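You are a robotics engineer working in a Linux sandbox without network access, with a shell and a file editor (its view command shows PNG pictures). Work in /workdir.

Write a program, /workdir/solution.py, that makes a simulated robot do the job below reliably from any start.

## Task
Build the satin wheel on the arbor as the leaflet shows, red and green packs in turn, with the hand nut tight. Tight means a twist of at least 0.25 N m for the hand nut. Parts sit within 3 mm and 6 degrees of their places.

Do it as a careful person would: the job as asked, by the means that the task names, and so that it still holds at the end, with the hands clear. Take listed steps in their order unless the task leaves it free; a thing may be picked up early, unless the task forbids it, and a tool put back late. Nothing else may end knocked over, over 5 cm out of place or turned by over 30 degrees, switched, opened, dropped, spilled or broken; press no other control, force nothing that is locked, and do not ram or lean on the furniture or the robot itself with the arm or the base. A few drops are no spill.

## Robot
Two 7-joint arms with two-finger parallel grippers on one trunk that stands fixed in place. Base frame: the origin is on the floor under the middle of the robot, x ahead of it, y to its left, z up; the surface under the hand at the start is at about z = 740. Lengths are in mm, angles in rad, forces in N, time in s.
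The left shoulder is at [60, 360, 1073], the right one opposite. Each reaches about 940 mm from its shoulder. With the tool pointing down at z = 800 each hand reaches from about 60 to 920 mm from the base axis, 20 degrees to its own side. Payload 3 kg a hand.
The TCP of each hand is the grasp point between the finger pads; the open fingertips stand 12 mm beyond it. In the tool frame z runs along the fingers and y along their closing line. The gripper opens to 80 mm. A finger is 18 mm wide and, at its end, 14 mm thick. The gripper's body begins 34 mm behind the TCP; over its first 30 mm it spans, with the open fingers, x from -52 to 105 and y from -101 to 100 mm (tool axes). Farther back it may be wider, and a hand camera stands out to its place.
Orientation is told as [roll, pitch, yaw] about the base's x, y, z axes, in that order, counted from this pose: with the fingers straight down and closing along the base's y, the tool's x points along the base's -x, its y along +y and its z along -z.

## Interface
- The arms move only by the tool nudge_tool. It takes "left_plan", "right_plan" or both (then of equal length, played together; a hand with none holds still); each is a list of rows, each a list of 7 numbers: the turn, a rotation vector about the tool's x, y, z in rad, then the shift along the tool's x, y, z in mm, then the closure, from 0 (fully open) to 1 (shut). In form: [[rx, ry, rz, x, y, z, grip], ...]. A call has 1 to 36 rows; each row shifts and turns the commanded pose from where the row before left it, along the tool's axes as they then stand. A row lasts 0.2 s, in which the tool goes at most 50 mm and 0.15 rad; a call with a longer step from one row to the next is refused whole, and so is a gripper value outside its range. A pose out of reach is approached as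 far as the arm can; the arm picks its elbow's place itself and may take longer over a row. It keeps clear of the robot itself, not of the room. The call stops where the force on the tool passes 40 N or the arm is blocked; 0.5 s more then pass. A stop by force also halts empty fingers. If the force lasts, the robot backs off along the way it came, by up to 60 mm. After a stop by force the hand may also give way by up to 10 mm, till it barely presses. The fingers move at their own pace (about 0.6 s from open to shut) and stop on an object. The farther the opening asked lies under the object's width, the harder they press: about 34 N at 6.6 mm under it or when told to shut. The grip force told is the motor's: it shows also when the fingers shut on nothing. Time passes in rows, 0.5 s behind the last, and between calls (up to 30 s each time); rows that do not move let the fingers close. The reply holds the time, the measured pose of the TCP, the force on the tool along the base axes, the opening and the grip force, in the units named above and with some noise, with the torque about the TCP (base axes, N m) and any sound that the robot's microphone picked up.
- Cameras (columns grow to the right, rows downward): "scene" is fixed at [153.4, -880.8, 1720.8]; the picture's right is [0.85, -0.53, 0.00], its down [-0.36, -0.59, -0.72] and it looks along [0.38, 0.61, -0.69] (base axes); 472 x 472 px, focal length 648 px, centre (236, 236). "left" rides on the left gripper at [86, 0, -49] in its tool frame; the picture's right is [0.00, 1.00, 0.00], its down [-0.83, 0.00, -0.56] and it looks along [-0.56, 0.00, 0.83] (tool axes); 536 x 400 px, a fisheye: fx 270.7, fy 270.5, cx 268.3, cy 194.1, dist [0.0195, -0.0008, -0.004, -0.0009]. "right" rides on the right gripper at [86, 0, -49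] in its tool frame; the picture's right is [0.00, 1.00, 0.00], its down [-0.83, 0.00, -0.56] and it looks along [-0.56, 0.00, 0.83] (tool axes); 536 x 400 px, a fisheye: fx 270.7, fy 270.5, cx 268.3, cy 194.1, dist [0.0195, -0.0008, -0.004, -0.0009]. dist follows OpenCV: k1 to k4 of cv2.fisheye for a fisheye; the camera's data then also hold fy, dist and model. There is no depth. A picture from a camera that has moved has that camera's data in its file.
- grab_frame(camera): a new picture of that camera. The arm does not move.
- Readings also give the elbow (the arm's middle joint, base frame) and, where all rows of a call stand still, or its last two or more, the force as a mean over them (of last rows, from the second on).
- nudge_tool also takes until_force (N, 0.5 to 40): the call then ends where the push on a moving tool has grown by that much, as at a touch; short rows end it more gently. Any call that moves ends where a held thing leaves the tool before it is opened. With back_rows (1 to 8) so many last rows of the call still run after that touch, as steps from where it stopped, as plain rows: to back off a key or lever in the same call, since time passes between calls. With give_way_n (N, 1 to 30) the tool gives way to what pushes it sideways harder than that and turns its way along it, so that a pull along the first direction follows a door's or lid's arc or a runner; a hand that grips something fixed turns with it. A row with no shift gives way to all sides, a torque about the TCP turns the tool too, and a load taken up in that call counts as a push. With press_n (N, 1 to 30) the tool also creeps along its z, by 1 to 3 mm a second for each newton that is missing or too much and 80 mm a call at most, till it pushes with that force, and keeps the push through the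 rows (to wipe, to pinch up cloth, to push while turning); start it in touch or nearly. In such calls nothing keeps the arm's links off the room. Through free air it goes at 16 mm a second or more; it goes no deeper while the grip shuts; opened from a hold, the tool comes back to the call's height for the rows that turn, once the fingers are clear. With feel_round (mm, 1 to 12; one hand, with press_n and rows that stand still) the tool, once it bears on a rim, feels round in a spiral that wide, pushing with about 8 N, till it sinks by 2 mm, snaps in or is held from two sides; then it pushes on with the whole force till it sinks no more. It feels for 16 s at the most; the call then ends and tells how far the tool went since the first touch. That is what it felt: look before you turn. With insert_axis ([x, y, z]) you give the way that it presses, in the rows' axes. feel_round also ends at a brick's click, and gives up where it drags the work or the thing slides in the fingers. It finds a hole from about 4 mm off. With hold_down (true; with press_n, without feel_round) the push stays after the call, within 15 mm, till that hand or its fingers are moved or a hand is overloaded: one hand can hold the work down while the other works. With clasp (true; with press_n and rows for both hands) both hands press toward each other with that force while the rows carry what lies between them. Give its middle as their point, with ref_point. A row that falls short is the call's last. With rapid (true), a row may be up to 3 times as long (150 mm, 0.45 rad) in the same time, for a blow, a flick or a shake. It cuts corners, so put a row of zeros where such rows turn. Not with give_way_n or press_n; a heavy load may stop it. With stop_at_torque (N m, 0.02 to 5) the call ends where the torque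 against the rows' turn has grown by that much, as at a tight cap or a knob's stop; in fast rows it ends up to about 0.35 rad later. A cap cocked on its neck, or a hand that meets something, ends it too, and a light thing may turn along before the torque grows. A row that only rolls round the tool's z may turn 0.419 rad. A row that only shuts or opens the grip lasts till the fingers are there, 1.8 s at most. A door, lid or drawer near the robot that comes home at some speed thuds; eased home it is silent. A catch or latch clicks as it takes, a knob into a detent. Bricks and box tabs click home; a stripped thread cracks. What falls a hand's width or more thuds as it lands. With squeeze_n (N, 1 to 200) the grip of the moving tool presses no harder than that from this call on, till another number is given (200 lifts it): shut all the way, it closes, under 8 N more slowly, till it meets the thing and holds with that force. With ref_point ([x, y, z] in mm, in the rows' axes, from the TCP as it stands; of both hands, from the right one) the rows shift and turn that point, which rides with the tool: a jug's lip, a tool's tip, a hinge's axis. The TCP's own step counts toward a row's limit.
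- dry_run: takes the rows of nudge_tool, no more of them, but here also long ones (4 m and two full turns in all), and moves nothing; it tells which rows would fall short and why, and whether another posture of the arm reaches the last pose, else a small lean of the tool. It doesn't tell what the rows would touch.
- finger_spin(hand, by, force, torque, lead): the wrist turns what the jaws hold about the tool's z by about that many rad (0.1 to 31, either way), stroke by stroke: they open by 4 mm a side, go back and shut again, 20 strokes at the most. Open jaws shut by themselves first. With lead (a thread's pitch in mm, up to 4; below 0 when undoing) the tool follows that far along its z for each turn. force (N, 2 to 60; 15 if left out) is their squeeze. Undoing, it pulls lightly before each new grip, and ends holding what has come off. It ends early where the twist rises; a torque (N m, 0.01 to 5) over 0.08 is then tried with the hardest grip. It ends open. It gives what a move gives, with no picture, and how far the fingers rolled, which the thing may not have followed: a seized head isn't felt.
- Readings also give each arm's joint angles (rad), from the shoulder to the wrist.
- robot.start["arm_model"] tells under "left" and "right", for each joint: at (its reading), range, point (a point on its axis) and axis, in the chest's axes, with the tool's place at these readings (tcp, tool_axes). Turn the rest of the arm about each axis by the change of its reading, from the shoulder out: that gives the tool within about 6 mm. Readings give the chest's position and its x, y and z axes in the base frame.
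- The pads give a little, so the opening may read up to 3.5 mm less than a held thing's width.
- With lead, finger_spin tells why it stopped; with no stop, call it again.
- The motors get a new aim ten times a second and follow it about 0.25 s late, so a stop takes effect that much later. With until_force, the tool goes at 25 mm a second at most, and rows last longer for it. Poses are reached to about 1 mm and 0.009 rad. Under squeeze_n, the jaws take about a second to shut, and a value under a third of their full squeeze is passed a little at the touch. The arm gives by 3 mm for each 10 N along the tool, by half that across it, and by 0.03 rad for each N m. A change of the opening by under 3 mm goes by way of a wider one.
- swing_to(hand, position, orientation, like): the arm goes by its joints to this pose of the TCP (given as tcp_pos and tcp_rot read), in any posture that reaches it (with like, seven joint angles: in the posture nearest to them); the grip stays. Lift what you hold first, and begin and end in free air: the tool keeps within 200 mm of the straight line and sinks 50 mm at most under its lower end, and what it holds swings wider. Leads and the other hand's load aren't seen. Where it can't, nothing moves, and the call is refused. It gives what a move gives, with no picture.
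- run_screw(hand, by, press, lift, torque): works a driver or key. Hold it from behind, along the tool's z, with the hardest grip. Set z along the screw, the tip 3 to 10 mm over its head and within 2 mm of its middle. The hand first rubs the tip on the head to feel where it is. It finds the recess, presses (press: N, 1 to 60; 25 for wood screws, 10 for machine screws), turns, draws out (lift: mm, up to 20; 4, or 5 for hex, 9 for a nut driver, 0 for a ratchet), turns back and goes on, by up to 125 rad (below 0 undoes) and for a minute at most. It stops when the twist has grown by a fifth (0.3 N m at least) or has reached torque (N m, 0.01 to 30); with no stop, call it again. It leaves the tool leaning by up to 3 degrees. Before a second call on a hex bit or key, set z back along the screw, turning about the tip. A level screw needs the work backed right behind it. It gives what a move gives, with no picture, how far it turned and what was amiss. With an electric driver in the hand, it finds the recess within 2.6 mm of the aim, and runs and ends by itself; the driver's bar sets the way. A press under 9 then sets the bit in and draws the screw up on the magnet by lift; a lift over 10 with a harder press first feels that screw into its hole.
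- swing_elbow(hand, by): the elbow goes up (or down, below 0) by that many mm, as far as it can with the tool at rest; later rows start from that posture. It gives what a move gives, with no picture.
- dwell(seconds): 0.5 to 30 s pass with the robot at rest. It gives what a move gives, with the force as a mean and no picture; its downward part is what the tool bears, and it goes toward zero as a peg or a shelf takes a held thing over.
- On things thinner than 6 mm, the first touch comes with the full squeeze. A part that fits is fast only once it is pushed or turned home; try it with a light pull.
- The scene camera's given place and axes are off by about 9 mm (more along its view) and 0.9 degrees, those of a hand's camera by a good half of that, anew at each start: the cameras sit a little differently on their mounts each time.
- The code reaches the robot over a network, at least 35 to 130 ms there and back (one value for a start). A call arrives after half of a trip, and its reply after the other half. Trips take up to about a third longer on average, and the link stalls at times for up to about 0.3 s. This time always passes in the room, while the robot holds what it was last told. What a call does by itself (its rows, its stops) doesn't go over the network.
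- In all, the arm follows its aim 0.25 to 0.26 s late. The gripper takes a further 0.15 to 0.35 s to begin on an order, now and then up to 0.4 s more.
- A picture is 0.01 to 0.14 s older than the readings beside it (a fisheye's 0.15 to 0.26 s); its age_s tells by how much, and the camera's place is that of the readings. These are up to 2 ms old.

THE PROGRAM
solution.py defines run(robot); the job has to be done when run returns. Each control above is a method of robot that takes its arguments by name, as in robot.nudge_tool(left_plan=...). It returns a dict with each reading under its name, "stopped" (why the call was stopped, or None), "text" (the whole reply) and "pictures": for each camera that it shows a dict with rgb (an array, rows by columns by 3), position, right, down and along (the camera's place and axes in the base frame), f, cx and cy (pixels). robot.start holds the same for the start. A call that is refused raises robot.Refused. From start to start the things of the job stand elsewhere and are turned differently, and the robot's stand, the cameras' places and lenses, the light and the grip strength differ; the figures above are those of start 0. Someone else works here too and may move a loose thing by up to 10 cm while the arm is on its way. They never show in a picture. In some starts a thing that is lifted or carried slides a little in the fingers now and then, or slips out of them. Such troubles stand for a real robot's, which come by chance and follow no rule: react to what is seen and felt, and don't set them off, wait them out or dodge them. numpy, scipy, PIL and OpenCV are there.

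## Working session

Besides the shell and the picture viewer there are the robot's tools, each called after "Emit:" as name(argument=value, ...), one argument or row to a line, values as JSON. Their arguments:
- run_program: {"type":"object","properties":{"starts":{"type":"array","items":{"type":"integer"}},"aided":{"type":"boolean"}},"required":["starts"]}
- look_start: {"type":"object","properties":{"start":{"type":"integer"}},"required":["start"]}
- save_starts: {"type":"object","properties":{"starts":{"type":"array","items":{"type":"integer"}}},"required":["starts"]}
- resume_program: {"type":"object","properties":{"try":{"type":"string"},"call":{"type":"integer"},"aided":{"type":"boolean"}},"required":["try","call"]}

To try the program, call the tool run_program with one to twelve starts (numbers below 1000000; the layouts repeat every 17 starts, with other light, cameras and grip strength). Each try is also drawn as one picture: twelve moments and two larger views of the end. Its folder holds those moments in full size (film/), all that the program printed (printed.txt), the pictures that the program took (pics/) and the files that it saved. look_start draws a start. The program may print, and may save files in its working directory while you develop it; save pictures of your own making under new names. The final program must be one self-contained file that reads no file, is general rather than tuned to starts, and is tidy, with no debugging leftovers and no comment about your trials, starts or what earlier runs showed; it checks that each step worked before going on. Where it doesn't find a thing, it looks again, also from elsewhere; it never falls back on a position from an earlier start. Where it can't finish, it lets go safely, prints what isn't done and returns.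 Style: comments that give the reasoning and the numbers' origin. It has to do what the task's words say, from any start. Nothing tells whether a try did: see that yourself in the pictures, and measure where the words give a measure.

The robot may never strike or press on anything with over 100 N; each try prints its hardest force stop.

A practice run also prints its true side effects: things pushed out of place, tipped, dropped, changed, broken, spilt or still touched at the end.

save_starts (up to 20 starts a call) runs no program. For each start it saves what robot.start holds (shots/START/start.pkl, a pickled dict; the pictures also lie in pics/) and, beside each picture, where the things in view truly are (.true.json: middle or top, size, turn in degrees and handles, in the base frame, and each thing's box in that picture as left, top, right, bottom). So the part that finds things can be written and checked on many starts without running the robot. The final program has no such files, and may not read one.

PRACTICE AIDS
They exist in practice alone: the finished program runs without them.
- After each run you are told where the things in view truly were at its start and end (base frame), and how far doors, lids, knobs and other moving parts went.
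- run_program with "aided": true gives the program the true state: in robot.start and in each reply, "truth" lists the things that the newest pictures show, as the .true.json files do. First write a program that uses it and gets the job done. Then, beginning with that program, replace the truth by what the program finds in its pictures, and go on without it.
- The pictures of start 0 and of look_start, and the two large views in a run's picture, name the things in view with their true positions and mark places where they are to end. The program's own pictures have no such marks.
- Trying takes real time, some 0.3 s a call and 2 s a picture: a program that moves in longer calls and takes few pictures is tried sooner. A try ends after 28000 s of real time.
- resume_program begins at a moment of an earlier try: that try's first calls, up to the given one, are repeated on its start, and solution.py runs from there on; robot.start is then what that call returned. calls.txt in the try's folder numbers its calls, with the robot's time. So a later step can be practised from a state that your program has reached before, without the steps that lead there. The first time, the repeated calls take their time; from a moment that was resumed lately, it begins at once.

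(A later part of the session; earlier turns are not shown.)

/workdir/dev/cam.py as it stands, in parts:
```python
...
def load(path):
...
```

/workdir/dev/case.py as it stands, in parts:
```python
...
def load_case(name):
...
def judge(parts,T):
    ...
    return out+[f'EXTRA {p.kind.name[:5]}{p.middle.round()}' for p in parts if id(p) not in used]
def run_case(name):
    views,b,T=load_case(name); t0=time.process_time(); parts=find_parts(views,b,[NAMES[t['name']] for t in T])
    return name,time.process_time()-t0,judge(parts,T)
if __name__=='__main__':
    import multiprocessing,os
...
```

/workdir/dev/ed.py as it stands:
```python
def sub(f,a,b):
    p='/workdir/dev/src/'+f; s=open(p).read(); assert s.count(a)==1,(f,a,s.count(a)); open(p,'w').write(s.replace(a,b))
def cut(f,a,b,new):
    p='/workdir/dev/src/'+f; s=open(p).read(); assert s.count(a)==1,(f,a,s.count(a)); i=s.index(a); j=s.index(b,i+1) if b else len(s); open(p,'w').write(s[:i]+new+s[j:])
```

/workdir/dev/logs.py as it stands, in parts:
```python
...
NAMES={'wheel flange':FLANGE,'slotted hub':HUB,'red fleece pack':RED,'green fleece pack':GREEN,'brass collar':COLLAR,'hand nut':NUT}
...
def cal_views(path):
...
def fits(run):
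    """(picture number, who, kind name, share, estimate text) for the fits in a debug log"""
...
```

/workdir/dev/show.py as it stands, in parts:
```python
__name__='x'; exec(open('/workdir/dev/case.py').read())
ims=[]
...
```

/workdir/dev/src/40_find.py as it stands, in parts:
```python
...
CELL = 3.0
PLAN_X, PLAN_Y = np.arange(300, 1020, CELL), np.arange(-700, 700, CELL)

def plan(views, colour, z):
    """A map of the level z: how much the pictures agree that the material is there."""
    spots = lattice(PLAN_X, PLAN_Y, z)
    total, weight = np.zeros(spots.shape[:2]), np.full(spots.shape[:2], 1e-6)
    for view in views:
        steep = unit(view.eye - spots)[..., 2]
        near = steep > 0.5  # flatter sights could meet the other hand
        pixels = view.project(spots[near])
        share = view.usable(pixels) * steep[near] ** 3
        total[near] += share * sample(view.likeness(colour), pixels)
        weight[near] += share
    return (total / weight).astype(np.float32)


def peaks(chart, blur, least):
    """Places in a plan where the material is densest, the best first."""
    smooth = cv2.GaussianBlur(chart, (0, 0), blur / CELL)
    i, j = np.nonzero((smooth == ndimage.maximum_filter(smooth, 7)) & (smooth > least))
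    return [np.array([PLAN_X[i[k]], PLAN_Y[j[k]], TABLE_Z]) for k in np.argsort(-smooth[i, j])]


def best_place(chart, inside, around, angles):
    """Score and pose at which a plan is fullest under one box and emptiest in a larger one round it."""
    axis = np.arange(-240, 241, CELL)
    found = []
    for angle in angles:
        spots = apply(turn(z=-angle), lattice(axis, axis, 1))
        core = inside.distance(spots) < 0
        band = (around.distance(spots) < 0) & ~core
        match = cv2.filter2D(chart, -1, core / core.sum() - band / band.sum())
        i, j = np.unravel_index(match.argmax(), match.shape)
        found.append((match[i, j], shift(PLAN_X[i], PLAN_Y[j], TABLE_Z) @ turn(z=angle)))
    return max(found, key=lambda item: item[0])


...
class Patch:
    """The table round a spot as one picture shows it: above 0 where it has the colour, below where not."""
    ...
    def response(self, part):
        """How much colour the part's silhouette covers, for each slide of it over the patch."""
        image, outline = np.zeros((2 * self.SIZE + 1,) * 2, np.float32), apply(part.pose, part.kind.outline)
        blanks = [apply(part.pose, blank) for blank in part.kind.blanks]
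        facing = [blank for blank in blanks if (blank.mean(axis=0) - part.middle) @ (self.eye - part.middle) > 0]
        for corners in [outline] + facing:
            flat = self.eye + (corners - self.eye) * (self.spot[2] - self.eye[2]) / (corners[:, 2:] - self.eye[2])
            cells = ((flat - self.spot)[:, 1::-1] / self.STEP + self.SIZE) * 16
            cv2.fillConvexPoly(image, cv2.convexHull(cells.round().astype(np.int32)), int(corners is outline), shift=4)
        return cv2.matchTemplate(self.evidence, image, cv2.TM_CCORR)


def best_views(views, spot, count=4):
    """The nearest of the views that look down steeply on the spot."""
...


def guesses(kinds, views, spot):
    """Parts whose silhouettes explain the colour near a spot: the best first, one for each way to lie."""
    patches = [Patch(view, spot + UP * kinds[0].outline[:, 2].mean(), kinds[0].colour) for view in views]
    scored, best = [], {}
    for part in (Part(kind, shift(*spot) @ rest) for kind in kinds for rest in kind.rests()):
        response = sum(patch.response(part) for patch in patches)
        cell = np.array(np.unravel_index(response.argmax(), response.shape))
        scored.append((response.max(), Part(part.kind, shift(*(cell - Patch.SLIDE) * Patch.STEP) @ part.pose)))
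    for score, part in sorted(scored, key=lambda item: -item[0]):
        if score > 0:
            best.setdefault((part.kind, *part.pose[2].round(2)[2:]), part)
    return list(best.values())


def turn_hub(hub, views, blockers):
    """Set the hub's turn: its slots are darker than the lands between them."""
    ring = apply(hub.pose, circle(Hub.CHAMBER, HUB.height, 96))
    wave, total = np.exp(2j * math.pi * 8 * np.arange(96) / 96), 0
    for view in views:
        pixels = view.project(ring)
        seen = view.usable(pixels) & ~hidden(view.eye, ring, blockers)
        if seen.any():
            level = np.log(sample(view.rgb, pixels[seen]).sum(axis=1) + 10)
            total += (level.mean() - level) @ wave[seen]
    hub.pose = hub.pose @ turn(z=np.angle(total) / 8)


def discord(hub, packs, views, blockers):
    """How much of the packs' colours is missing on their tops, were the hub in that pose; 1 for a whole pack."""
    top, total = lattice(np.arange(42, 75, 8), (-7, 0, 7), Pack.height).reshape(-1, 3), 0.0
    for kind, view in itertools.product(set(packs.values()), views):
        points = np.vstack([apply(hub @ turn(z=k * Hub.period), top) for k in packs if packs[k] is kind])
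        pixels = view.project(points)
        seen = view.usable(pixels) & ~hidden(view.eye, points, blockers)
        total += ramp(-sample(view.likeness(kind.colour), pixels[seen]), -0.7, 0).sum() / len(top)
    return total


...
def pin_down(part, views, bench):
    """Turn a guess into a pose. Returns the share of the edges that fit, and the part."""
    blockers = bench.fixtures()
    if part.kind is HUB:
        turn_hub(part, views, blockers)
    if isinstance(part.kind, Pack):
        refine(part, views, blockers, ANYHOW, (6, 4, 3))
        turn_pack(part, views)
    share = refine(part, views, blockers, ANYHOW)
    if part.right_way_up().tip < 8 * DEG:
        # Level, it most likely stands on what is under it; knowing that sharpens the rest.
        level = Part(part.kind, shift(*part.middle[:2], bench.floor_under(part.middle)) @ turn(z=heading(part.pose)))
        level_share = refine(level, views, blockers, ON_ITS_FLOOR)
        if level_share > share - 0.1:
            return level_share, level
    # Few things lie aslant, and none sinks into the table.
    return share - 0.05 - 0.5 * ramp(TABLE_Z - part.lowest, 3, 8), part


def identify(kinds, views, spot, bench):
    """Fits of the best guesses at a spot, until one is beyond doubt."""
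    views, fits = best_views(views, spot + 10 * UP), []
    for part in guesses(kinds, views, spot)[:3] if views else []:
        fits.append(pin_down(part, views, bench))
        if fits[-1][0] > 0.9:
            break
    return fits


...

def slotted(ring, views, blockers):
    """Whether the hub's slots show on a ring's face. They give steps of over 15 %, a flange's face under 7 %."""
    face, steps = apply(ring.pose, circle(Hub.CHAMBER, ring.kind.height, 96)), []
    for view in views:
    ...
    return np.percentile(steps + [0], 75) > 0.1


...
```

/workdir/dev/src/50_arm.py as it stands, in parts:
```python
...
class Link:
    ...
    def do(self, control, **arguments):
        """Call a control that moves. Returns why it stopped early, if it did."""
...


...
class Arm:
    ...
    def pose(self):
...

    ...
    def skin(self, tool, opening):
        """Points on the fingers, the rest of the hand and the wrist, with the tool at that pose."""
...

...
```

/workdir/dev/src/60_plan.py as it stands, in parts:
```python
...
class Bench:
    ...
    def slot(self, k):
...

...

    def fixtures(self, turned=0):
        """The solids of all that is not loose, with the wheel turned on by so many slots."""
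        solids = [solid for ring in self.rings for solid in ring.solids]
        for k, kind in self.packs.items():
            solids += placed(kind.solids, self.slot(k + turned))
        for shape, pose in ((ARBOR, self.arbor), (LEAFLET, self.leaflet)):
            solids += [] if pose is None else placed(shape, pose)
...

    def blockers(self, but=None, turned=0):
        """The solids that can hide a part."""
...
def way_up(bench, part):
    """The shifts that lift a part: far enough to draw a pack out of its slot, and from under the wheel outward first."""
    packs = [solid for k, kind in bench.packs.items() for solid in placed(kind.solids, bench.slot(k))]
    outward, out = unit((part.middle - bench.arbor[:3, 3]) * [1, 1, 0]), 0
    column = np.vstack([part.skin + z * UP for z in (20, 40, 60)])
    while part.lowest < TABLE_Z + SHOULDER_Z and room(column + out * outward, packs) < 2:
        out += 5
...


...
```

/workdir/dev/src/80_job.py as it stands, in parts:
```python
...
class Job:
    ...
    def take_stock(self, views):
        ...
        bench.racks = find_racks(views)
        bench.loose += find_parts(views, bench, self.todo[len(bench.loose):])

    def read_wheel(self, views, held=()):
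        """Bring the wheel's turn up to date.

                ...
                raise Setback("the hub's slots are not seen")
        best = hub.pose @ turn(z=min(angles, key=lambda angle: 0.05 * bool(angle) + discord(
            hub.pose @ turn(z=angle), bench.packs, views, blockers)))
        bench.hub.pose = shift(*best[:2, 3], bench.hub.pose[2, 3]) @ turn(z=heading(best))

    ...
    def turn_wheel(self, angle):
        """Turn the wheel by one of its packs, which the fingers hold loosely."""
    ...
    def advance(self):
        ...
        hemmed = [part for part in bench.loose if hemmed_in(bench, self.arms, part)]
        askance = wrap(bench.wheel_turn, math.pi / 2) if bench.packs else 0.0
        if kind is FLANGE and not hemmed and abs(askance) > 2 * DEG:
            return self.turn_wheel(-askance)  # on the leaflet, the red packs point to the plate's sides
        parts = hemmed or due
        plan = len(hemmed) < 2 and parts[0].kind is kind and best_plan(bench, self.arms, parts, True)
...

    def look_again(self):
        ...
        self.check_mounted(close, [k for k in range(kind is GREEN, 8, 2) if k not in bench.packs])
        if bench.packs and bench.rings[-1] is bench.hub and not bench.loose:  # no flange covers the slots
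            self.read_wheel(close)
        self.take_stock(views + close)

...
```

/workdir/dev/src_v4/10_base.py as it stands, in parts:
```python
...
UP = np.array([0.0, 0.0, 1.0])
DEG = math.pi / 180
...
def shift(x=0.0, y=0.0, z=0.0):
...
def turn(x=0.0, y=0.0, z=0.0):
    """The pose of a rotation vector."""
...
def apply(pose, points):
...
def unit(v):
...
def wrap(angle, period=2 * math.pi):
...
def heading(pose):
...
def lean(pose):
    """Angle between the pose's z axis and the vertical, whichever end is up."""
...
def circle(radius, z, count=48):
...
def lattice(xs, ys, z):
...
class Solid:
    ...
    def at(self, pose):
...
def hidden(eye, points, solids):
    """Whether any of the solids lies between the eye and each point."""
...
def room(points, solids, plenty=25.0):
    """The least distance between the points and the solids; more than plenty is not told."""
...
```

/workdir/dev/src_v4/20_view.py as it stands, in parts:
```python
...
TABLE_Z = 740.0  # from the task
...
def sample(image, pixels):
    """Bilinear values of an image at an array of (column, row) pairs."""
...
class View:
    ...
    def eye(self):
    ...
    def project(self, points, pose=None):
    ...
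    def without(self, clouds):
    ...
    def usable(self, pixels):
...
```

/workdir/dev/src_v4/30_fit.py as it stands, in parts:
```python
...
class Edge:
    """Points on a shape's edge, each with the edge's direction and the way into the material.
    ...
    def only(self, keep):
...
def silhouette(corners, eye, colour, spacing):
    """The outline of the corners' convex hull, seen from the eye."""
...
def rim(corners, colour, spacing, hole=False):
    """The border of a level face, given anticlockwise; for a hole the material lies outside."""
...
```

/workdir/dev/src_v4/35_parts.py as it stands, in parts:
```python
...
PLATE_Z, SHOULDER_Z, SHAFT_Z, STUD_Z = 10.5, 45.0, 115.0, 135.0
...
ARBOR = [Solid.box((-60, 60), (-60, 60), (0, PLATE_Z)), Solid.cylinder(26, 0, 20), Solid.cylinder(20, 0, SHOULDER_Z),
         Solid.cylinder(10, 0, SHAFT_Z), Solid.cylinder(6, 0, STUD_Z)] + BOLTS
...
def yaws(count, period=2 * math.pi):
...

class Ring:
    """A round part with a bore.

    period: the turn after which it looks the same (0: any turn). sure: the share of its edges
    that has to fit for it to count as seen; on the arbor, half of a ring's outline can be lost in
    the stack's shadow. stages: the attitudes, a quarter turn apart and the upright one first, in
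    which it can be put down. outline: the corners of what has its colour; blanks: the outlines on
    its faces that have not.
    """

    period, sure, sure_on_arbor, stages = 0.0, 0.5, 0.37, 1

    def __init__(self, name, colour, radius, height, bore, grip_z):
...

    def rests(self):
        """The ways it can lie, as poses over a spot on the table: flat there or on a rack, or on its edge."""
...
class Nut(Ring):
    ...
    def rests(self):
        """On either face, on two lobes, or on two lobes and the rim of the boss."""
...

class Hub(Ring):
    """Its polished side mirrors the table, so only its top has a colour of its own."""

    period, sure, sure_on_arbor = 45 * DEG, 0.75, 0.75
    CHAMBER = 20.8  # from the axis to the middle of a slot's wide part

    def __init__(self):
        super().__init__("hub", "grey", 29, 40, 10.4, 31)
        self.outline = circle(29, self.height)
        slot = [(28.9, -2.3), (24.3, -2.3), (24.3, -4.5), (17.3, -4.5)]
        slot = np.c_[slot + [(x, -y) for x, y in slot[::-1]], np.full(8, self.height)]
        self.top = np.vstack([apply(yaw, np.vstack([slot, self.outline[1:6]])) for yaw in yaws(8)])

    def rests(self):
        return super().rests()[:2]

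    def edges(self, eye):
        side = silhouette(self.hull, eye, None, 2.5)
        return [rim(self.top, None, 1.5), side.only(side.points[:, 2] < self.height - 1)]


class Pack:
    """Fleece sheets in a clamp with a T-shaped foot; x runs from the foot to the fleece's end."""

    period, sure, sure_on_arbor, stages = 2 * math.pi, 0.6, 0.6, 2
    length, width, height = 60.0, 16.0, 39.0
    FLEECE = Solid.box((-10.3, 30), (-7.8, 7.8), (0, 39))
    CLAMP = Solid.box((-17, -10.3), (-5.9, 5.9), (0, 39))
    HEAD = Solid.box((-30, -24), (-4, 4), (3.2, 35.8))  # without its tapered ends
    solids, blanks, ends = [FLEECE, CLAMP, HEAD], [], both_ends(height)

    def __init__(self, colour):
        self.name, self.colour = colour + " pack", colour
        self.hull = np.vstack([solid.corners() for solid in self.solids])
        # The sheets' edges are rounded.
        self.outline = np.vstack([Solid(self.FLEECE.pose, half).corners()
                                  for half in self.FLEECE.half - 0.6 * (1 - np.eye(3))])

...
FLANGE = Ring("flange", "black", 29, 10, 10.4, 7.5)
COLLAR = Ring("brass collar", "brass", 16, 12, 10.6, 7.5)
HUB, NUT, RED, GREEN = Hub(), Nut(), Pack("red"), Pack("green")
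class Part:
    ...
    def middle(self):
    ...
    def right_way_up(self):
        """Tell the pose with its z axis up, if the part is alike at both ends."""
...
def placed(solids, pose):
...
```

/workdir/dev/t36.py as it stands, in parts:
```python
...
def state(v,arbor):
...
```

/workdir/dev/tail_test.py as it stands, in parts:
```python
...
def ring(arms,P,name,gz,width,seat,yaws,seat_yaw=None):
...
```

```bash
cd /workdir; python3 - <<'EOF'
exec(open('/workdir/dev/ed.py').read())
sub('80_job.py','''        best = hub.pose @ turn(z=min(angles, key=lambda angle: 0.05 * bool(angle) + discord(
            hub.pose @ turn(z=angle), bench.packs, views, blockers)))
''','''        # In doubt, the wheel has not turned.
        doubts = [discord(hub.pose @ turn(z=angle), bench.packs, views, blockers) + min(0.4, abs(angle) / 2)
                  for angle in angles]
        best = hub.pose @ turn(z=angles[np.argmin(doubts)])
''')
EOF
cat dev/t36.py | head -20
cat > dev/t43.py <<'EOF'
exec(open('/workdir/dev/t36.py').read().split('for run in')[0])
for run in sys.argv[1:]:
    V,arms,arbor,_=cal_views('runs/'+run); N={f[0] for f in fits(run) if f[1]=='find_on_arbor'}; out=[]
    for v in [v for v in V if v.n in N]:
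        b,packs=state(v,arbor)
        if len(b.rings)<3 or len(packs)<8: continue
        az=lambda p:math.atan2(*(p.middle-arbor[:3,3])[1::-1])
        a0=az(next(p for p in packs if p.kind is RED)); a0+=np.mean([wrap(az(p)-a0,Hub.period) for p in packs])
        b.hub=b.rings[1]; b.packs={k:(RED,GREEN)[k%2] for k in range(8)}; job=Job.__new__(Job); job.bench=b; e=[]
        for off in (0,0.2,-0.6):
            b.hub.pose=shift(*arbor[:2,3],795)@turn(z=a0+off); t0=time.time(); job.read_wheel([v]); e.append(round(wrap(heading(b.hub.pose)-a0,math.pi/2)/DEG,1))
        out.append(f'{len(b.rings)}{e}')
    print(run,*out,round(time.time()-t0,2),flush=True)
EOF
export OMP_NUM_THREADS=1; python3 dev/t43.py $(ls runs | grep -E '^01[78]')
```

```text
exec(open('/workdir/dev/logs.py').read())
import glob,os
def state(v,arbor):
    b=Bench(); b.arbor=arbor
    on=[tpart(t) for t in v.truth if t['name'] in NAMES and np.linalg.norm(np.subtract(t['centre'][:2],arbor[:2,3]))<55 and t['centre'][2]>785]
    b.rings=sorted([p for p in on if isinstance(p.kind,Ring)],key=lambda p:p.middle[2]); return b,[p for p in on if isinstance(p.kind,Pack)]
def best(kind,seat,views,fx):
    out=[]
    for z,yaw in itertools.product(range(0,45,8),yaws(4 if kind is NUT else 1,NUT.period)):
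        p=Part(kind,raised(seat,z)@yaw)
        if kind is HUB: turn_hub(p,views,fx)
        out.append((round(refine(p,views,fx,ON_THE_ARBOR),2),round(p.pose[2,3]-seat[2,3])))
    return max(out)
for run in sys.argv[1:]:
    V,arms,arbor,_=cal_views('runs/'+run); N={f[0] for f in fits(run) if f[1]=='find_on_arbor'}; out=[]
    for v in [V[16],V[17]]+[v for v in V if v.n in N]:
        if not v.truth: continue
        b,packs=state(v,arbor); seq=[FLANGE,HUB,FLANGE,COLLAR,NUT,None]
        if [p.kind for p in b.rings]!=seq[:len(b.rings)] or len(b.rings)==5 or len(b.rings)==2 and len(packs)<7: continue
        k=seq[len(b.rings)]; s=best(k,b.next_seat,[v],b.fixtures()+[s for p in packs for s in p.solids]); out.append(f'{k.name[:3]}{len(b.rings)} {s[0]}@{s[1]}')
017_start13 3[np.float64(-1.0), np.float64(-0.5), np.float64(-0.4)] 4[np.float64(-1.0), np.float64(1.5), np.float64(1.6)] 4[np.float64(1.0), np.float64(0.5), np.float64(0.6)] 5[np.float64(-1.0), np.float64(2.5), np.float64(-1.4)] 0.08
017_start14 3[np.float64(1.0), np.float64(1.5), np.float64(1.6)] 4[np.float64(2.0), np.float64(1.5), np.float64(1.6)] 5[np.float64(-1.0), np.float64(-1.5), np.float64(-1.4)] 0.08
017_start4 3[np.float64(-1.0), np.float64(1.5), np.float64(-1.4)] 4[np.float64(2.0), np.float64(2.5), np.float64(2.6)] 4[np.float64(1.0), np.float64(0.5), np.float64(0.6)] 5[np.float64(-1.0), np.float64(-1.5), np.float64(-1.4)] 0.08
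017_start8 3[np.float64(1.0), np.float64(1.5), np.float64(1.6)] 4[np.float64(1.0), np.float64(1.5), np.float64(1.6)] 4[np.float64(0.0), np.float64(0.5), np.float64(-0.4)] 5[np.float64(1.0), np.float64(1.5), np.float64(0.6)] 0.08
018_start17 3[np.float64(-1.0), np.float64(-1.5), np.float64(-1.4)] 4[np.float64(-1.0), np.float64(-0.5), np.float64(-0.4)] 5[np.float64(0.0), np.float64(0.5), np.float64(0.6)] 0.08
018_start20 3[np.float64(-1.0), np.float64(-0.5), np.float64(-0.4)] 4[np.float64(-1.0), np.float64(-0.5), np.float64(-0.4)] 5[np.float64(-1.0), np.float64(-1.5), np.float64(-1.4)] 0.08
018_start23 3[np.float64(0.0), np.float64(-0.5), np.float64(-0.4)] 4[np.float64(1.0), np.float64(0.5), np.float64(0.6)] 5[np.float64(3.0), np.float64(3.5), np.float64(2.6)] 0.08
018_start24 3[np.float64(2.0), np.float64(1.5), np.float64(1.6)] 4[np.float64(-1.0), np.float64(-0.5), np.float64(-1.4)] 5[np.float64(2.0), np.float64(1.5), np.float64(1.6)] 0.08
018_start26 3[np.float64(-1.0), np.float64(-1.5), np.float64(-1.4)] 4[np.float64(0.0), np.float64(-0.5), np.float64(-0.4)] 5[np.float64(0.0), np.float64(-0.5), np.float64(-0.4)] 0.08
018_start27 3[np.float64(0.0), np.float64(0.5), np.float64(0.6)] 4[np.float64(-1.0), np.float64(-1.5), np.float64(-1.4)] 5[np.float64(-1.0), np.float64(-1.5), np.float64(-1.4)] 0.08
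018_start28 3[np.float64(1.0), np.float64(0.5), np.float64(0.6)] 4[np.float64(0.0), np.float64(-0.5), np.float64(-0.4)] 5[np.float64(1.0), np.float64(1.5), np.float64(-1.4)] 0.08
018_start33 3[np.float64(1.0), np.float64(0.5), np.float64(0.6)] 4[np.float64(1.0), np.float64(1.5), np.float64(1.6)] 5[np.float64(-1.0), np.float64(0.5), np.float64(0.6)] 0.08
```

```bash
cd /workdir; cat > /tmp/e2.py <<'EOF'
exec(open('/workdir/dev/ed.py').read())
sub('80_job.py','''        askance = wrap(bench.wheel_turn, math.pi / 2) if bench.packs else 0.0
        if kind is FLANGE and not hemmed and abs(askance) > 2 * DEG:
            return self.turn_wheel(-askance)  # on the leaflet, the red packs point to the plate's sides
''','''        # On the leaflet, the red packs point to the plate's sides. Under a flange, that is seen less exactly.
        askance = wrap(bench.wheel_turn, math.pi / 2) if len(bench.packs) == 8 else 0.0
        if not hemmed and abs(askance) > (2 if kind is FLANGE else 4) * DEG:
            return self.turn_wheel(-askance)
''')
sub('80_job.py','''        if bench.packs and bench.rings[-1] is bench.hub and not bench.loose:  # no flange covers the slots
''','''        if bench.packs:
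''')
sub('60_plan.py','''    def fixtures(self, turned=0):
        """The solids of all that is not loose, with the wheel turned on by so many slots."""
        solids = [solid for ring in self.rings for solid in ring.solids]
        for k, kind in self.packs.items():
            solids += placed(kind.solids, self.slot(k + turned))
''','''    def mounted(self, turned=0):
        """The parts on the arbor, with the wheel turned on by so many slots."""
        return self.rings + [Part(kind, self.slot(k + turned)) for k, kind in self.packs.items()]

    def fixtures(self, turned=0):
        """The solids of all that is not loose."""
        solids = [solid for part in self.mounted(turned) for solid in part.solids]
''')
sub('60_plan.py','''    packs = [solid for k, kind in bench.packs.items() for solid in placed(kind.solids, bench.slot(k))]
''','''    wheel = [solid for mounted in bench.mounted() for solid in mounted.solids]
''')
sub('60_plan.py','out * outward, packs) < 2','out * outward, wheel) < 2')
sub('60_plan.py','while part.lowest < TABLE_Z + SHOULDER_Z and','while part.lowest < TABLE_Z + SHOULDER_Z - 5 and')
sub('40_find.py','''def plan(views, colour, z):
    """A map of the level z: how much the pictures agree that the material is there."""
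    spots = lattice(PLAN_X, PLAN_Y, z)
    total, weight = np.zeros(spots.shape[:2]), np.full(spots.shape[:2], 1e-6)
''','''def plan(views, colour, z, doubt=1e-6):
    """A map of the level z: how much the pictures agree that the material is there.

    The doubt counts like so many pictures that say it is not.
    """
    spots = lattice(PLAN_X, PLAN_Y, z)
    total, weight = np.zeros(spots.shape[:2]), np.full(spots.shape[:2], float(doubt))
''')
cut('40_find.py','def peaks(','def best_place','''def peaks(views, colour, levels, blur, least, doubt=1e-6):
    """Points on the levels at which the material is densest, the best first."""
    dense = np.stack([cv2.GaussianBlur(plan(views, colour, z, doubt), (0, 0), blur / CELL) for z in levels])
    k, i, j = np.nonzero((dense == ndimage.maximum_filter(dense, (3, 7, 7))) & (dense > least))
    return np.c_[PLAN_X[i], PLAN_Y[j], np.array(levels)[k]][np.argsort(-dense[k, i, j])]


''')
cut('40_find.py','def guesses(','def turn_hub','''def guesses(parts, views, spot):
    """Those of the parts whose silhouettes best explain the colour near a spot, one for each way to lie."""
    patches, scored, best = [Patch(view, spot, parts[0].kind.colour) for view in views], [], {}
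    for part in parts:
        response = sum(patch.response(part) for patch in patches)
        cell = np.array(np.unravel_index(response.argmax(), response.shape))
        scored.append((response.max(), Part(part.kind, shift(*(cell - Patch.SLIDE) * Patch.STEP) @ part.pose)))
    for score, part in sorted(scored, key=lambda item: -item[0]):
        if score > 0:
            best.setdefault((part.kind, *part.pose[2].round(2)[2:]), part)
    return list(best.values())[:3]


''')
sub('40_find.py','''    blockers = bench.fixtures()
    if part.kind is HUB:''','''    blockers = bench.blockers()
    if part.kind is HUB:''')
cut('40_find.py','def identify(','def slotted','''def identify(parts, views, spot, bench):
    """Fits of the likeliest of some ways to lie at a spot, until one is beyond doubt."""
    views, fits = best_views(views, spot), []
    for part in guesses(parts, views, spot) if views else []:
        fits.append(pin_down(part, views, bench))
        if fits[-1][0] > 0.9:
            break
    return fits


def clearest(fits, solids, wanted):
    """The parts that fit best, no more than are wanted of each kind."""
    parts, wanted = [], list(wanted)
    for share, part in sorted(fits, key=lambda fit: -fit[0]):
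        # What would stand inside another thing is a picture on the leaflet, or a part seen twice.
        alone = room(part.skin, solids) > -3 and room(part.middle[None], solids) > 0
        if part.kind in wanted and share > part.kind.sure and alone:
            wanted.remove(part.kind)
            parts.append(part)
            solids = solids + part.solids
    return parts


# The kinds that share a colour, the size of a patch of it (mm), and how dense it is at least.
PATCHES = (((RED,), 5, 0.3), ((GREEN,), 5, 0.3), ((COLLAR,), 8, 0.2), ((FLANGE, NUT), 13, 0.22), ((HUB,), 13, 0.35))


def find_parts(views, bench, wanted):
    """The loose parts that lie on the table or a rack in one of their usual ways."""
    fits, solids = [], bench.blockers()
    # A fixture hides what is behind it and lends its colour to what is before it; the low plate lends only grey.
    tall = [solid.skin(20) for solid in solids if solid.middle[2] > TABLE_Z + 8]
    views = [view.without(tall) for view in views]
    for kinds, blur, least in PATCHES:
        if not set(kinds) & set(wanted):
            continue
        if HUB in kinds:
            views = [view.without([ARBOR[0].at(bench.arbor).skin(20)]) for view in views]
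        for spot in peaks(views, kinds[0].colour, [TABLE_Z + kinds[0].outline[:, 2].mean()], blur, least):
            known = solids + [solid for share, part in fits if share > 0.8 for solid in part.solids]
            if abs(spot[1]) < 600 and room(np.array([[*spot[:2], TABLE_Z + 20]]), known) > 3:
                ways = [Part(kind, shift(*spot[:2], TABLE_Z) @ rest) for kind in kinds for rest in kind.rests()]
                fits += identify(ways, views, spot, bench)
    return clearest(fits, solids, wanted)


def find_strays(views, bench, wanted):
    """Parts that have come to lie on or against something, at any height and in any attitude.

    They are where their colour is left over once the known parts of that colour are blanked out.
    """
    fits, solids = [], bench.blockers()
    attitudes = [turn(*vector) for vector in Rotation.random(300, 0).as_rotvec()]
    for kinds, blur, least in PATCHES:
        kinds = [kind for kind in kinds if kind in wanted]
        if not kinds:
            continue
        alike = [part.skin for part in bench.mounted() + bench.loose if part.kind.colour == kinds[0].colour]
        rest = [view.without(alike) for view in views]
        spots = peaks(rest, kinds[0].colour, TABLE_Z + np.arange(5, STUD_Z, 10), blur, least, doubt=1)
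        for spot in [spot for spot in spots if room(spot[None], solids) > 3][:5]:
            ways = [Part(kind, shift(*spot) @ attitude @ shift(*-kind.outline.mean(axis=0)))
                    for kind in kinds for attitude in attitudes]
            fits += identify(ways, rest, spot, bench)
    return clearest(fits, solids, wanted)


''')
EOF
python3 /tmp/e2.py
python3 - <<'EOF'
s=open('/workdir/dev/case.py').read()
a=s.index('def run_case'); b=s.index("if __name__")
s=s[:a]+'''def missing(b,wanted):
    return list((collections.Counter(wanted)-collections.Counter(p.kind for p in b.loose)).elements())
def run_case(name):
    views,b,T=load_case(name); t0=time.process_time(); wanted=[NAMES[t['name']] for t in T]
    b.loose=find_parts(views,b,wanted); n=len(b.loose); b.loose+=find_strays(views,b,missing(b,wanted)) if n<len(wanted) else []
    return name,time.process_time()-t0,judge(b.loose,T)+[f'stray {p.kind.name[:5]}' for p in b.loose[n:]]
'''+s[b:]
open('/workdir/dev/case.py','w').write(s)
EOF
export OMP_NUM_THREADS=1; time python3 dev/case.py '019_start34_[89]' 019_start34_10 '019_start36_[456]' 016_start7_2 '019_start35_[56]' '019_start38_*'
```

```text
016_start7_2 | 6s | OFF brass[849, 176, 756] tilt 123 [ 2.6 -0.3 -4.6] dt -56 dy 0 | stray brass | stray hand 
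019_start34_10 | 5s | stray flang
019_start34_8 | 7s | stray flang
019_start34_9 | 5s | stray flang
019_start35_5 | 9s | stray green
019_start36_4 | 9s | stray green
019_start38_1 | 23s | stray flang
019_start38_2 | 33s | stray flang
019_start38_5 | 22s | MISSING hub[606, 368, 777] tilt 90
019_start38_6 | 17s | MISSING hub[606, 368, 777] tilt 90
019_start38_7 | 28s | MISSING hub[606, 368, 777] tilt 90
17 cases; seconds [ 9. 25. 33.]
real	2m3.421s
user	3m46.837s
sys	0m0.610s
```

```bash
cd /workdir; export OMP_NUM_THREADS=1; python3 dev/show.py 019_start38_5,606,368,777,grey 019_start38_6,606,368,777,grey 019_start38_7,606,368,777,black; python3 - <<'EOF'
__name__='x'; exec(open('/workdir/dev/case.py').read())
for f in sorted(glob.glob('/workdir/dev/cases/*.pkl')):
    d=pickle.load(open(f,'rb'))
    for t in d['truth']:
        if 'hub' in t['name'] and 5<t['tilt']<175: print(f[19:],t['centre'],t['tilt'],t['yaw'])
EOF
```

```text
019_start34_2.pkl [664.0, -226.0, 768.0] 162 28.0
019_start38_5.pkl [606.0, 368.0, 777.0] 90 -168.0
019_start38_6.pkl [606.0, 368.0, 777.0] 90 -168.0
019_start38_7.pkl [606.0, 368.0, 777.0] 90 -168.0
```

View /tmp/c.png

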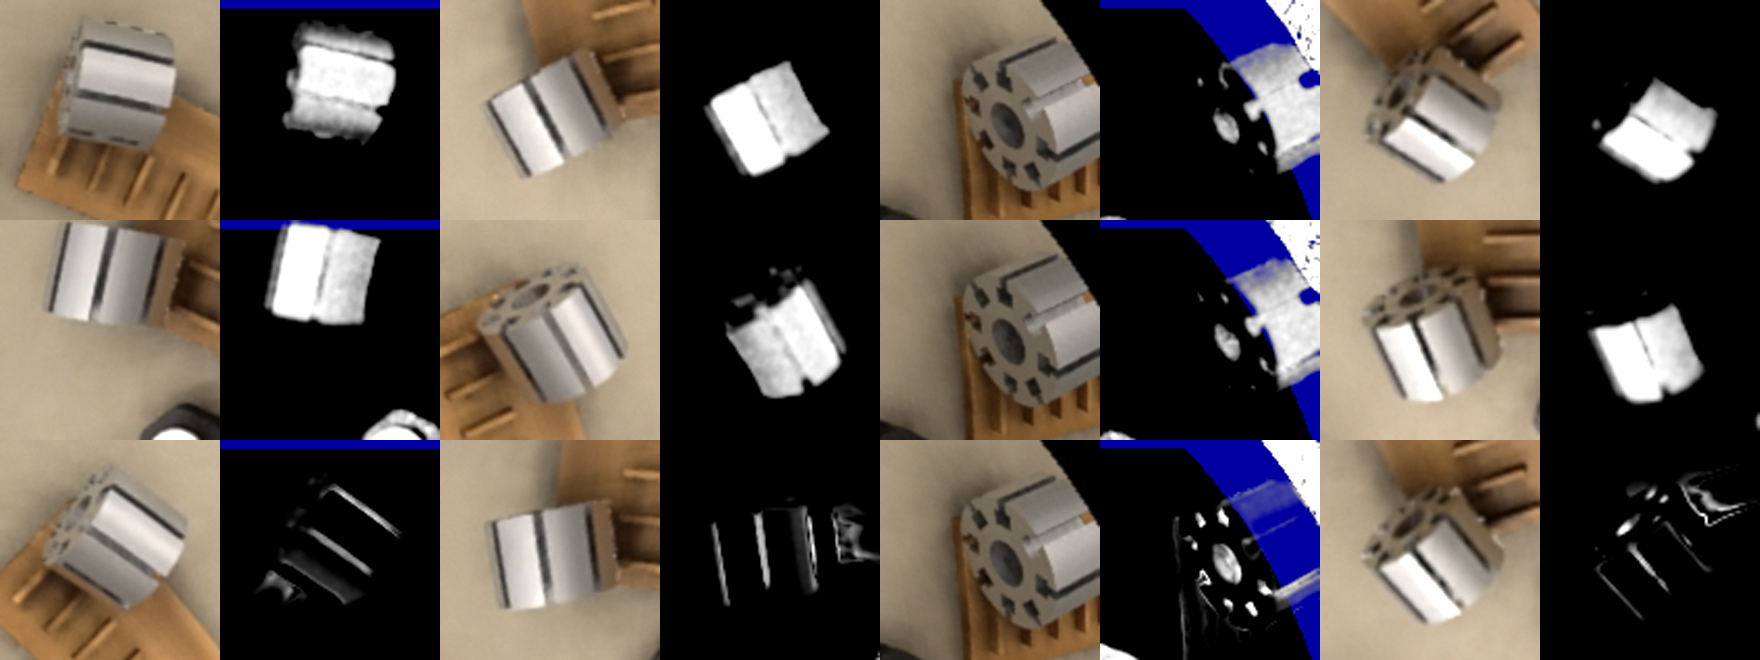

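```bash
cd /workdir; cat > /tmp/e3.py <<'EOF'
exec(open('/workdir/dev/ed.py').read())
cut('35_parts.py','class Hub(Ring):','class Pack:','''class Hub(Ring):
    """It is polished and mirrors the table, so it has a colour of its own only where it faces up."""

    period, sure, sure_on_arbor = 45 * DEG, 0.75, 0.75
    CHAMBER = 20.8  # from the axis to the middle of a slot's wide part

    def __init__(self):
        super().__init__("hub", "grey", 29, 40, 10.4, 31)
        self.outline = circle(29, self.height)
        slot = [(28.9, -2.3), (24.3, -2.3), (24.3, -4.5), (17.3, -4.5)]
        eighth = np.vstack([np.c_[slot + [(x, -y) for x, y in slot[::-1]], np.zeros(8)], circle(29, 0)[1:6]])
        self.face = np.vstack([apply(yaw, eighth) for yaw in yaws(8)])
        land = np.vstack([self.face[7:14], self.face[13:6:-1] + self.height * UP])  # the side between two slots
        self.lands = [apply(yaw, land) for yaw in yaws(8)]

    def rests(self):
        return super().rests()[:2]

    def coloured(self, pose):
        """The end that is up; or, on its side, the upper 45 degrees to either side of the ridge."""
        corners = apply(pose, self.hull)
        if lean(pose) < 45 * DEG:
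            return corners[(self.hull[:, 2] > 0) == (pose[2, 2] > 0)]
        return corners[unit(self.hull * [1, 1, 0]) @ pose[2, :3] > 0.7 * math.sin(lean(pose))]

    def edges(self, eye):
        """Of the end that faces the eye; or, if that is seen at under 20 degrees, of the lands that do."""
        end = self.height * (eye[2] > self.height / 2)
        if abs(unit(eye - end * UP)[2]) > math.sin(20 * DEG):
            side = silhouette(self.hull, eye, None, 2.5)
            return [rim(self.face + end * UP, None, 1.5), side.only(np.abs(side.points[:, 2] - end) > 1)]
        facing = [land for land in self.lands if unit(land[3]) @ unit((eye - land[3]) * [1, 1, 0]) > 0.4]
        return [Edge(points, along, unit(points.mean(axis=0) - points))
                for points, along in (along_corners(land, 2) for land in facing)]


''')
sub('35_parts.py','''class Ring:
    """A round part with a bore.

    period: the turn after which it looks the same (0: any turn). sure: the share of its edges
    that has to fit for it to count as seen; on the arbor, half of a ring's outline can be lost in
    the stack's shadow. stages: the attitudes, a quarter turn apart and the upright one first, in
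    which it can be put down. outline: the corners of what has its colour; blanks: the outlines on
    its faces that have not.
    """

    period, sure, sure_on_arbor, stages = 0.0, 0.5, 0.37, 1
''','''class Kind:
    """What the parts of one kind have in common.

    period: the turn after which one looks the same (0: any turn). sure: the share of its edges
    that has to fit for it to count as seen. stages: the attitudes, a quarter turn apart and the
    upright one first, in which it can be put down. hull: its corners. outline: the corners of what
    has its colour; blanks: the outlines on its faces that have not.
    """

    def coloured(self, pose):
        return apply(pose, self.outline)


class Ring(Kind):
    """A round part with a bore. On the arbor, half of its outline can be lost in the stack's shadow."""

    period, sure, sure_on_arbor, stages = 0.0, 0.5, 0.37, 1
''')
sub('35_parts.py','class Pack:','class Pack(Kind):')
sub('40_find.py','np.float32), apply(part.pose, part.kind.outline)','np.float32), part.kind.coloured(part.pose)')
sub('40_find.py','''            ways = [Part(kind, shift(*spot) @ attitude @ shift(*-kind.outline.mean(axis=0)))
''','''            ways = [Part(kind, shift(*spot - kind.coloured(attitude).mean(axis=0)) @ attitude)
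''')
cut('40_find.py','def turn_hub','def discord','''def turn_hub(hub, views, blockers):
    """Set the hub's turn: its slots are darker than the lands between them, on its top or else on its side."""
    upright = lean(hub.right_way_up().pose) < 45 * DEG
    ring = apply(hub.pose, circle(Hub.CHAMBER, HUB.height, 96) if upright else circle(29, HUB.height / 2, 96))
    wave, total = np.exp(2j * math.pi * 8 * np.arange(96) / 96), 0
    for view in views:
        pixels = view.project(ring)
        seen = view.usable(pixels) & ~hidden(view.eye, ring, blockers)
        seen &= upright | (unit(ring - hub.middle) @ unit(view.eye - hub.middle) > 0.5)
        if seen.any():
            level = np.log(sample(view.rgb, pixels[seen]).sum(axis=1) + 10)
            total += (level.mean() - level) @ wave[seen]
    hub.pose = hub.pose @ turn(z=np.angle(total) / 8)


''')
EOF
python3 /tmp/e3.py
cat > dev/t44.py <<'EOF'
__name__='x'; exec(open('/workdir/dev/case.py').read())
_pd=pin_down
def pin_down(p,v,b):
    a=p.pose; s,q=_pd(p,v,b); print('  ',p.kind.name,'guess',Part(p.kind,a).middle.round(),a[:3,2].round(2),'->',round(s,2),q.middle.round(1),q.pose[:3,2].round(2)); return s,q
for name in sys.argv[1:]:
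    views,b,T=load_case(name); wanted=[NAMES[t['name']] for t in T]
    pd=pin_down; pin_down=_pd; b.loose=find_parts(views,b,[k for k in wanted if k is not HUB]); pin_down=pd
    print(name); t0=time.time(); b.loose+=find_strays(views,b,missing(b,wanted)); print(judge(b.loose,T),round(time.time()-t0))
EOF
export OMP_NUM_THREADS=1; python3 dev/t44.py 019_start38_5 019_start38_6 019_start38_7 019_start34_2
```

```text
019_start38_5
   hub guess [ 716. -564.  730.] [ 0.42 -0.54 -0.73] -> -0.39 [ 719.7 -559.6  730.5] [-0.47  0.5   0.73]
   hub guess [ 716. -561.  729.] [ 0.5  -0.34 -0.8 ] -> -0.36 [ 715.7 -558.4  733. ] [-0.57  0.45  0.69]
   hub guess [ 718. -562.  731.] [ 0.52 -0.45 -0.72] -> -0.37 [ 718.5 -558.6  732.3] [-0.46  0.49  0.74]
   hub guess [606. 367. 769.] [-0.26  0.97 -0.06] -> 0.91 [606.4 368.5 777.2] [ 0.22 -0.98  0.  ]
   hub guess [ 424. -532.  846.] [ 0.19 -0.31 -0.93] -> 0.21 [ 421.2 -528.3  849.3] [-0.18  0.23  0.95]
   hub guess [ 428. -535.  850.] [ 0.42 -0.54 -0.73] -> 0.11 [ 425.2 -533.1  851.1] [-0.4   0.54  0.74]
   hub guess [ 428. -533.  849.] [ 0.5  -0.34 -0.8 ] -> 0.11 [ 426.6 -528.6  856.1] [-0.59  0.33  0.74]
   hub guess [880. -13. 769.] [ 0.55  0.16 -0.82] -> 0.28 [884.7 -15.8 769.7] [-0.63 -0.13  0.77]
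   hub guess [880. -10. 770.] [ 0.58  0.3  -0.76] -> 0.08 [885.7 -11.7 769.3] [-0.59 -0.44  0.68]
   hub guess [882. -15. 771.] [ 0.69  0.07 -0.72] -> 0.41 [884.3 -19.5 773.4] [-0.72  0.01  0.7 ]
[] 5
019_start38_6
   hub guess [ 619. -561.  726.] [ 0.19 -0.31 -0.93] -> -0.32 [ 621.3 -555.7  726.2] [-0.25  0.34  0.91]
   hub guess [ 618. -559.  726.] [ 0.15 -0.24 -0.96] -> -0.33 [ 621.  -557.9  723.4] [-0.26  0.26  0.93]
   hub guess [ 615. -557.  725.] [ 0.01 -0.18 -0.98] -> -0.31 [ 616.6 -554.4  726.1] [-0.13  0.32  0.94]
   hub guess [ 907. -563.  729.] [ 0.5  -0.34 -0.8 ] -> -0.4 [ 906.3 -560.9  732.6] [-0.56  0.52  0.64]
   hub guess [ 907. -565.  731.] [ 0.52 -0.45 -0.72] -> -0.4 [ 905.7 -560.9  732.7] [-0.56  0.53  0.64]
   hub guess [ 905. -567.  730.] [ 0.42 -0.54 -0.73] -> -0.39 [ 909.6 -565.6  726.8] [-0.53  0.55  0.65]
   hub guess [606. 365. 769.] [-0.26  0.97 -0.06] -> 0.88 [606.2 368.3 776.8] [-0.21  0.98  0.  ]
   hub guess [605. 370. 770.] [-0.11  0.98  0.18] -> 0.89 [606.2 368.3 776.8] [-0.21  0.98  0.  ]
   hub guess [607. 362. 770.] [-0.42  0.88 -0.24] -> 0.66 [606.7 363.6 774.6] [ 0.28 -0.95  0.16]
   hub guess [ 383. -543.  819.] [-0.21 -0.53 -0.82] -> 0.15 [ 382.8 -547.6  813. ] [0.16 0.53 0.83]
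   hub guess [ 385. -537.  816.] [-0.08 -0.26 -0.96] -> 0.31 [ 388.2 -537.   760. ] [ 0. -0.  1.]
   hub guess [ 389. -538.  816.] [ 0.19 -0.31 -0.93] -> 0.19 [ 387.8 -542.4  808.7] [-0.24  0.24  0.94]
   hub guess [896. -38. 769.] [ 0.55  0.16 -0.82] -> 0.68 [896.8 -34.8 774.5] [-0.66 -0.39  0.64]
   hub guess [894. -37. 767.] [ 0.43  0.13 -0.89] -> 0.53 [892.2 -37.2 767.7] [-0.28 -0.14  0.95]
   hub guess [899. -39. 771.] [ 0.69  0.07 -0.72] -> -0.14 [898.8 -38.6 770.6] [-0.69 -0.07  0.72]
[] 5
019_start38_7
   hub guess [ 661. -567.  726.] [ 0.19 -0.31 -0.93] -> -0.35 [ 660.6 -568.7  723. ] [-0.25  0.44  0.86]
   hub guess [ 667. -574.  730.] [ 0.42 -0.54 -0.73] -> -0.36 [ 668.3 -572.3  725.3] [-0.5   0.52  0.69]
   hub guess [ 658. -564.  726.] [ 0.15 -0.24 -0.96] -> -0.3 [ 656.3 -559.9  726.6] [-0.03  0.33  0.94]
   hub guess [606. 367. 769.] [-0.26  0.97 -0.06] -> 0.92 [606.3 368.5 777.2] [ 0.21 -0.98  0.  ]
   hub guess [ 410. -535.  836.] [ 0.19 -0.31 -0.93] -> 0.18 [ 409.1 -534.9  837.2] [-0.16  0.29  0.94]
   hub guess [ 409. -534.  836.] [ 0.15 -0.24 -0.96] -> 0.16 [ 407.4 -532.4  838.4] [-0.08  0.21  0.97]
   hub guess [ 412. -529.  840.] [ 0.42 -0.54 -0.73] -> 0.17 [ 411.5 -523.7  842.6] [-0.46  0.42  0.78]
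   hub guess [893. -44. 769.] [ 0.55  0.16 -0.82] -> 0.52 [898.2 -37.1 770.2] [-0.6  -0.3   0.74]
   hub guess [896. -43. 771.] [ 0.69  0.07 -0.72] -> 0.53 [896.4 -43.6 769.3] [-0.72 -0.08  0.69]
   hub guess [874. -58. 766.] [ 0.34 -0.15 -0.93] -> 0.39 [880.1 -55.8 769.6] [-0.51  0.18  0.84]
[] 5
019_start34_2
   hub guess [ 565. -708.  726.] [ 0.19 -0.31 -0.93] -> -0.29 [ 563.5 -707.3  725.7] [-0.19  0.42  0.89]
   hub guess [ 564. -706.  726.] [ 0.15 -0.24 -0.96] -> -0.28 [ 565.5 -705.4  729.2] [-0.18  0.43  0.89]
   hub guess [ 555. -714.  730.] [-0.22 -0.64 -0.73] -> -0.3 [ 550.1 -709.5  729.6] [0.4  0.55 0.73]
   hub guess [ 669. -235.  759.] [-0.05  0.6   0.8 ] -> -0.06 [ 668.2 -235.5  760. ] [-0.05  0.59  0.81]
   hub guess [ 666. -227.  756.] [-0.08 -0.26 -0.96] -> 0.05 [ 663.5 -224.2  760.1] [0.09 0.28 0.96]
   hub guess [ 667. -238.  760.] [0.01 0.66 0.75] -> -0.02 [ 667.3 -236.3  762.9] [-0.01  0.64  0.77]
   hub guess [448. 664. 729.] [-0.53  0.27 -0.8 ] -> -0.07 [445.  659.1 729.4] [ 0.63 -0.1   0.77]
   hub guess [448. 665. 728.] [-0.48  0.3  -0.83] -> -0.03 [444.5 659.9 730.7] [ 0.56 -0.14  0.82]
   hub guess [446. 663. 730.] [-0.63  0.22 -0.75] -> -0.06 [444.6 659.8 730.1] [ 0.66 -0.09  0.75]
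   hub guess [547. 673. 728.] [-0.27  0.42 -0.87] -> -0.23 [550.5 670.5 729.9] [ 0.11 -0.53  0.84]
   hub guess [544. 672. 728.] [-0.48  0.3  -0.83] -> -0.22 [547.2 673.6 727.1] [ 0.42 -0.31  0.85]
   hub guess [546. 672. 727.] [-0.29  0.35 -0.89] -> -0.24 [549.  669.1 730.3] [ 0.19 -0.47  0.86]
['MISSING hub[664, -226, 768] tilt 162'] 4
```

```bash
cd /workdir; cat > /tmp/e4.py <<'EOF'
exec(open('/workdir/dev/ed.py').read())
cut('40_find.py','def peaks(','def best_place','''def peaks(views, colour, levels, blur, least, doubt=1e-6):
    """Points on the levels at which the material is densest; first those that stand out most from what is round them."""
    charts = np.stack([plan(views, colour, z, doubt) for z in levels])
    dense, wide = (ndimage.gaussian_filter(charts, (0, size / CELL, size / CELL)) for size in (blur, 30))
    k, i, j = np.nonzero((dense == ndimage.maximum_filter(dense, (3, 7, 7))) & (dense > least) & (abs(PLAN_Y) < 600))
    return np.c_[PLAN_X[i], PLAN_Y[j], np.array(levels)[k]][np.argsort((wide - dense)[k, i, j])]


''')
sub('40_find.py','''kinds[0].outline[:, 2].mean()], blur, least):''','''kinds[0].outline[:, 2].mean()], blur, least)[:15]:''')
sub('40_find.py','if abs(spot[1]) < 600 and room(','if room(')
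cut('40_find.py','''        for spot in [spot for spot in spots if''','    return clearest','''        for spot in [spot for spot in spots if room(spot[None], solids) > 3][:4]:
            for ways in ([Part(kind, pose) for kind in kinds for pose in kind.rests()],
                         [Part(kind, pose) for kind in kinds for pose in attitudes]):
                for way in ways:
                    way.pose = shift(*spot - way.kind.coloured(way.pose).mean(axis=0)) @ way.pose
                fits += identify(ways, rest, spot, bench)
''')
sub('80_job.py','''        bench.loose += find_parts(views, bench, self.todo[len(bench.loose):])
''','''        for find in (find_parts, find_strays):
            missing = collections.Counter(self.todo) - collections.Counter(part.kind for part in bench.loose)
            bench.loose += find(views, bench, list(missing.elements()))
''')
EOF
python3 /tmp/e4.py; export OMP_NUM_THREADS=1;  python3 dev/t44.py 019_start38_6 019_start34_2 | cut -c1-150;  time python3 dev/case.py '*' | grep -v "^[0-9_a-z]* | [0-9]*s | stray [a-z ]*$"
```

```text
019_start38_6
   hub guess [604. 368. 775.] [0. 0. 1.] -> 0.53 [603.1 369.8 768. ] [-0.  0.  1.]
   hub guess [606. 365. 769.] [-0.26  0.97 -0.06] -> 0.88 [606.2 368.3 776.8] [-0.21  0.98  0.  ]
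   hub guess [605. 370. 770.] [-0.11  0.98  0.18] -> 0.89 [606.2 368.3 776.8] [-0.21  0.98  0.  ]
   hub guess [607. 362. 770.] [-0.42  0.88 -0.24] -> 0.66 [606.7 363.6 774.6] [ 0.28 -0.95  0.16]
   hub guess [ 897. -554.  725.] [0. 0. 1.] -> -0.39 [ 896.1 -557.1  723.1] [0.08 0.15 0.99]
   hub guess [ 907. -563.  729.] [ 0.5  -0.34 -0.8 ] -> -0.4 [ 906.3 -560.9  732.6] [-0.56  0.52  0.64]
   hub guess [ 907. -565.  731.] [ 0.52 -0.45 -0.72] -> -0.4 [ 905.7 -560.9  732.7] [-0.56  0.53  0.64]
   hub guess [ 905. -567.  730.] [ 0.42 -0.54 -0.73] -> -0.39 [ 909.6 -565.6  726.8] [-0.53  0.55  0.65]
   hub guess [ 615. -553.  725.] [0. 0. 1.] -> 0.19 [ 613.5 -549.1  760. ] [ 0. -0.  1.]
   hub guess [ 619. -561.  726.] [ 0.19 -0.31 -0.93] -> -0.32 [ 621.3 -555.7  726.2] [-0.25  0.34  0.91]
   hub guess [ 618. -559.  726.] [ 0.15 -0.24 -0.96] -> -0.33 [ 621.  -557.9  723.4] [-0.26  0.26  0.93]
   hub guess [ 615. -557.  725.] [ 0.01 -0.18 -0.98] -> -0.31 [ 616.6 -554.4  726.1] [-0.13  0.32  0.94]
   hub guess [ 387. -532.  815.] [0. 0. 1.] -> 0.32 [ 388.1 -529.2  760. ] [ 0. -0.  1.]
   hub guess [ 383. -543.  819.] [-0.21 -0.53 -0.82] -> 0.15 [ 382.8 -547.6  813. ] [0.16 0.53 0.83]
   hub guess [ 385. -537.  816.] [-0.08 -0.26 -0.96] -> 0.31 [ 388.2 -537.   760. ] [ 0. -0.  1.]
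   hub guess [ 389. -538.  816.] [ 0.19 -0.31 -0.93] -> 0.19 [ 387.8 -542.4  808.7] [-0.24  0.24  0.94]
[] 4
019_start34_2
   hub guess [ 668. -223.  755.] [0. 0. 1.] -> 0.61 [ 665.2 -220.2  760. ] [ 0. -0.  1.]
   hub guess [ 669. -235.  759.] [-0.05  0.6   0.8 ] -> -0.06 [ 668.2 -235.5  760. ] [-0.05  0.59  0.81]
   hub guess [ 666. -227.  756.] [-0.08 -0.26 -0.96] -> 0.05 [ 663.5 -224.2  760.1] [0.09 0.28 0.96]
   hub guess [ 667. -238.  760.] [0.01 0.66 0.75] -> -0.02 [ 667.3 -236.3  762.9] [-0.01  0.64  0.77]
['MISSING hub[664, -226, 768] tilt 162'] 3
016_start7_1 | 3s | OFF brass[849, 176, 756] tilt 123 [ 3.3 -0.4 -5. ] dt -54 dy 0 | stray brass
016_start7_2 | 7s | OFF brass[849, 176, 756] tilt 123 [ 1.9 -0.1 -3.3] dt -54 dy 0 | stray brass | stray hand 
93 cases; seconds [ 6.  9. 13.]
real	4m49.276s
user	9m31.528s
sys	0m1.294s
```

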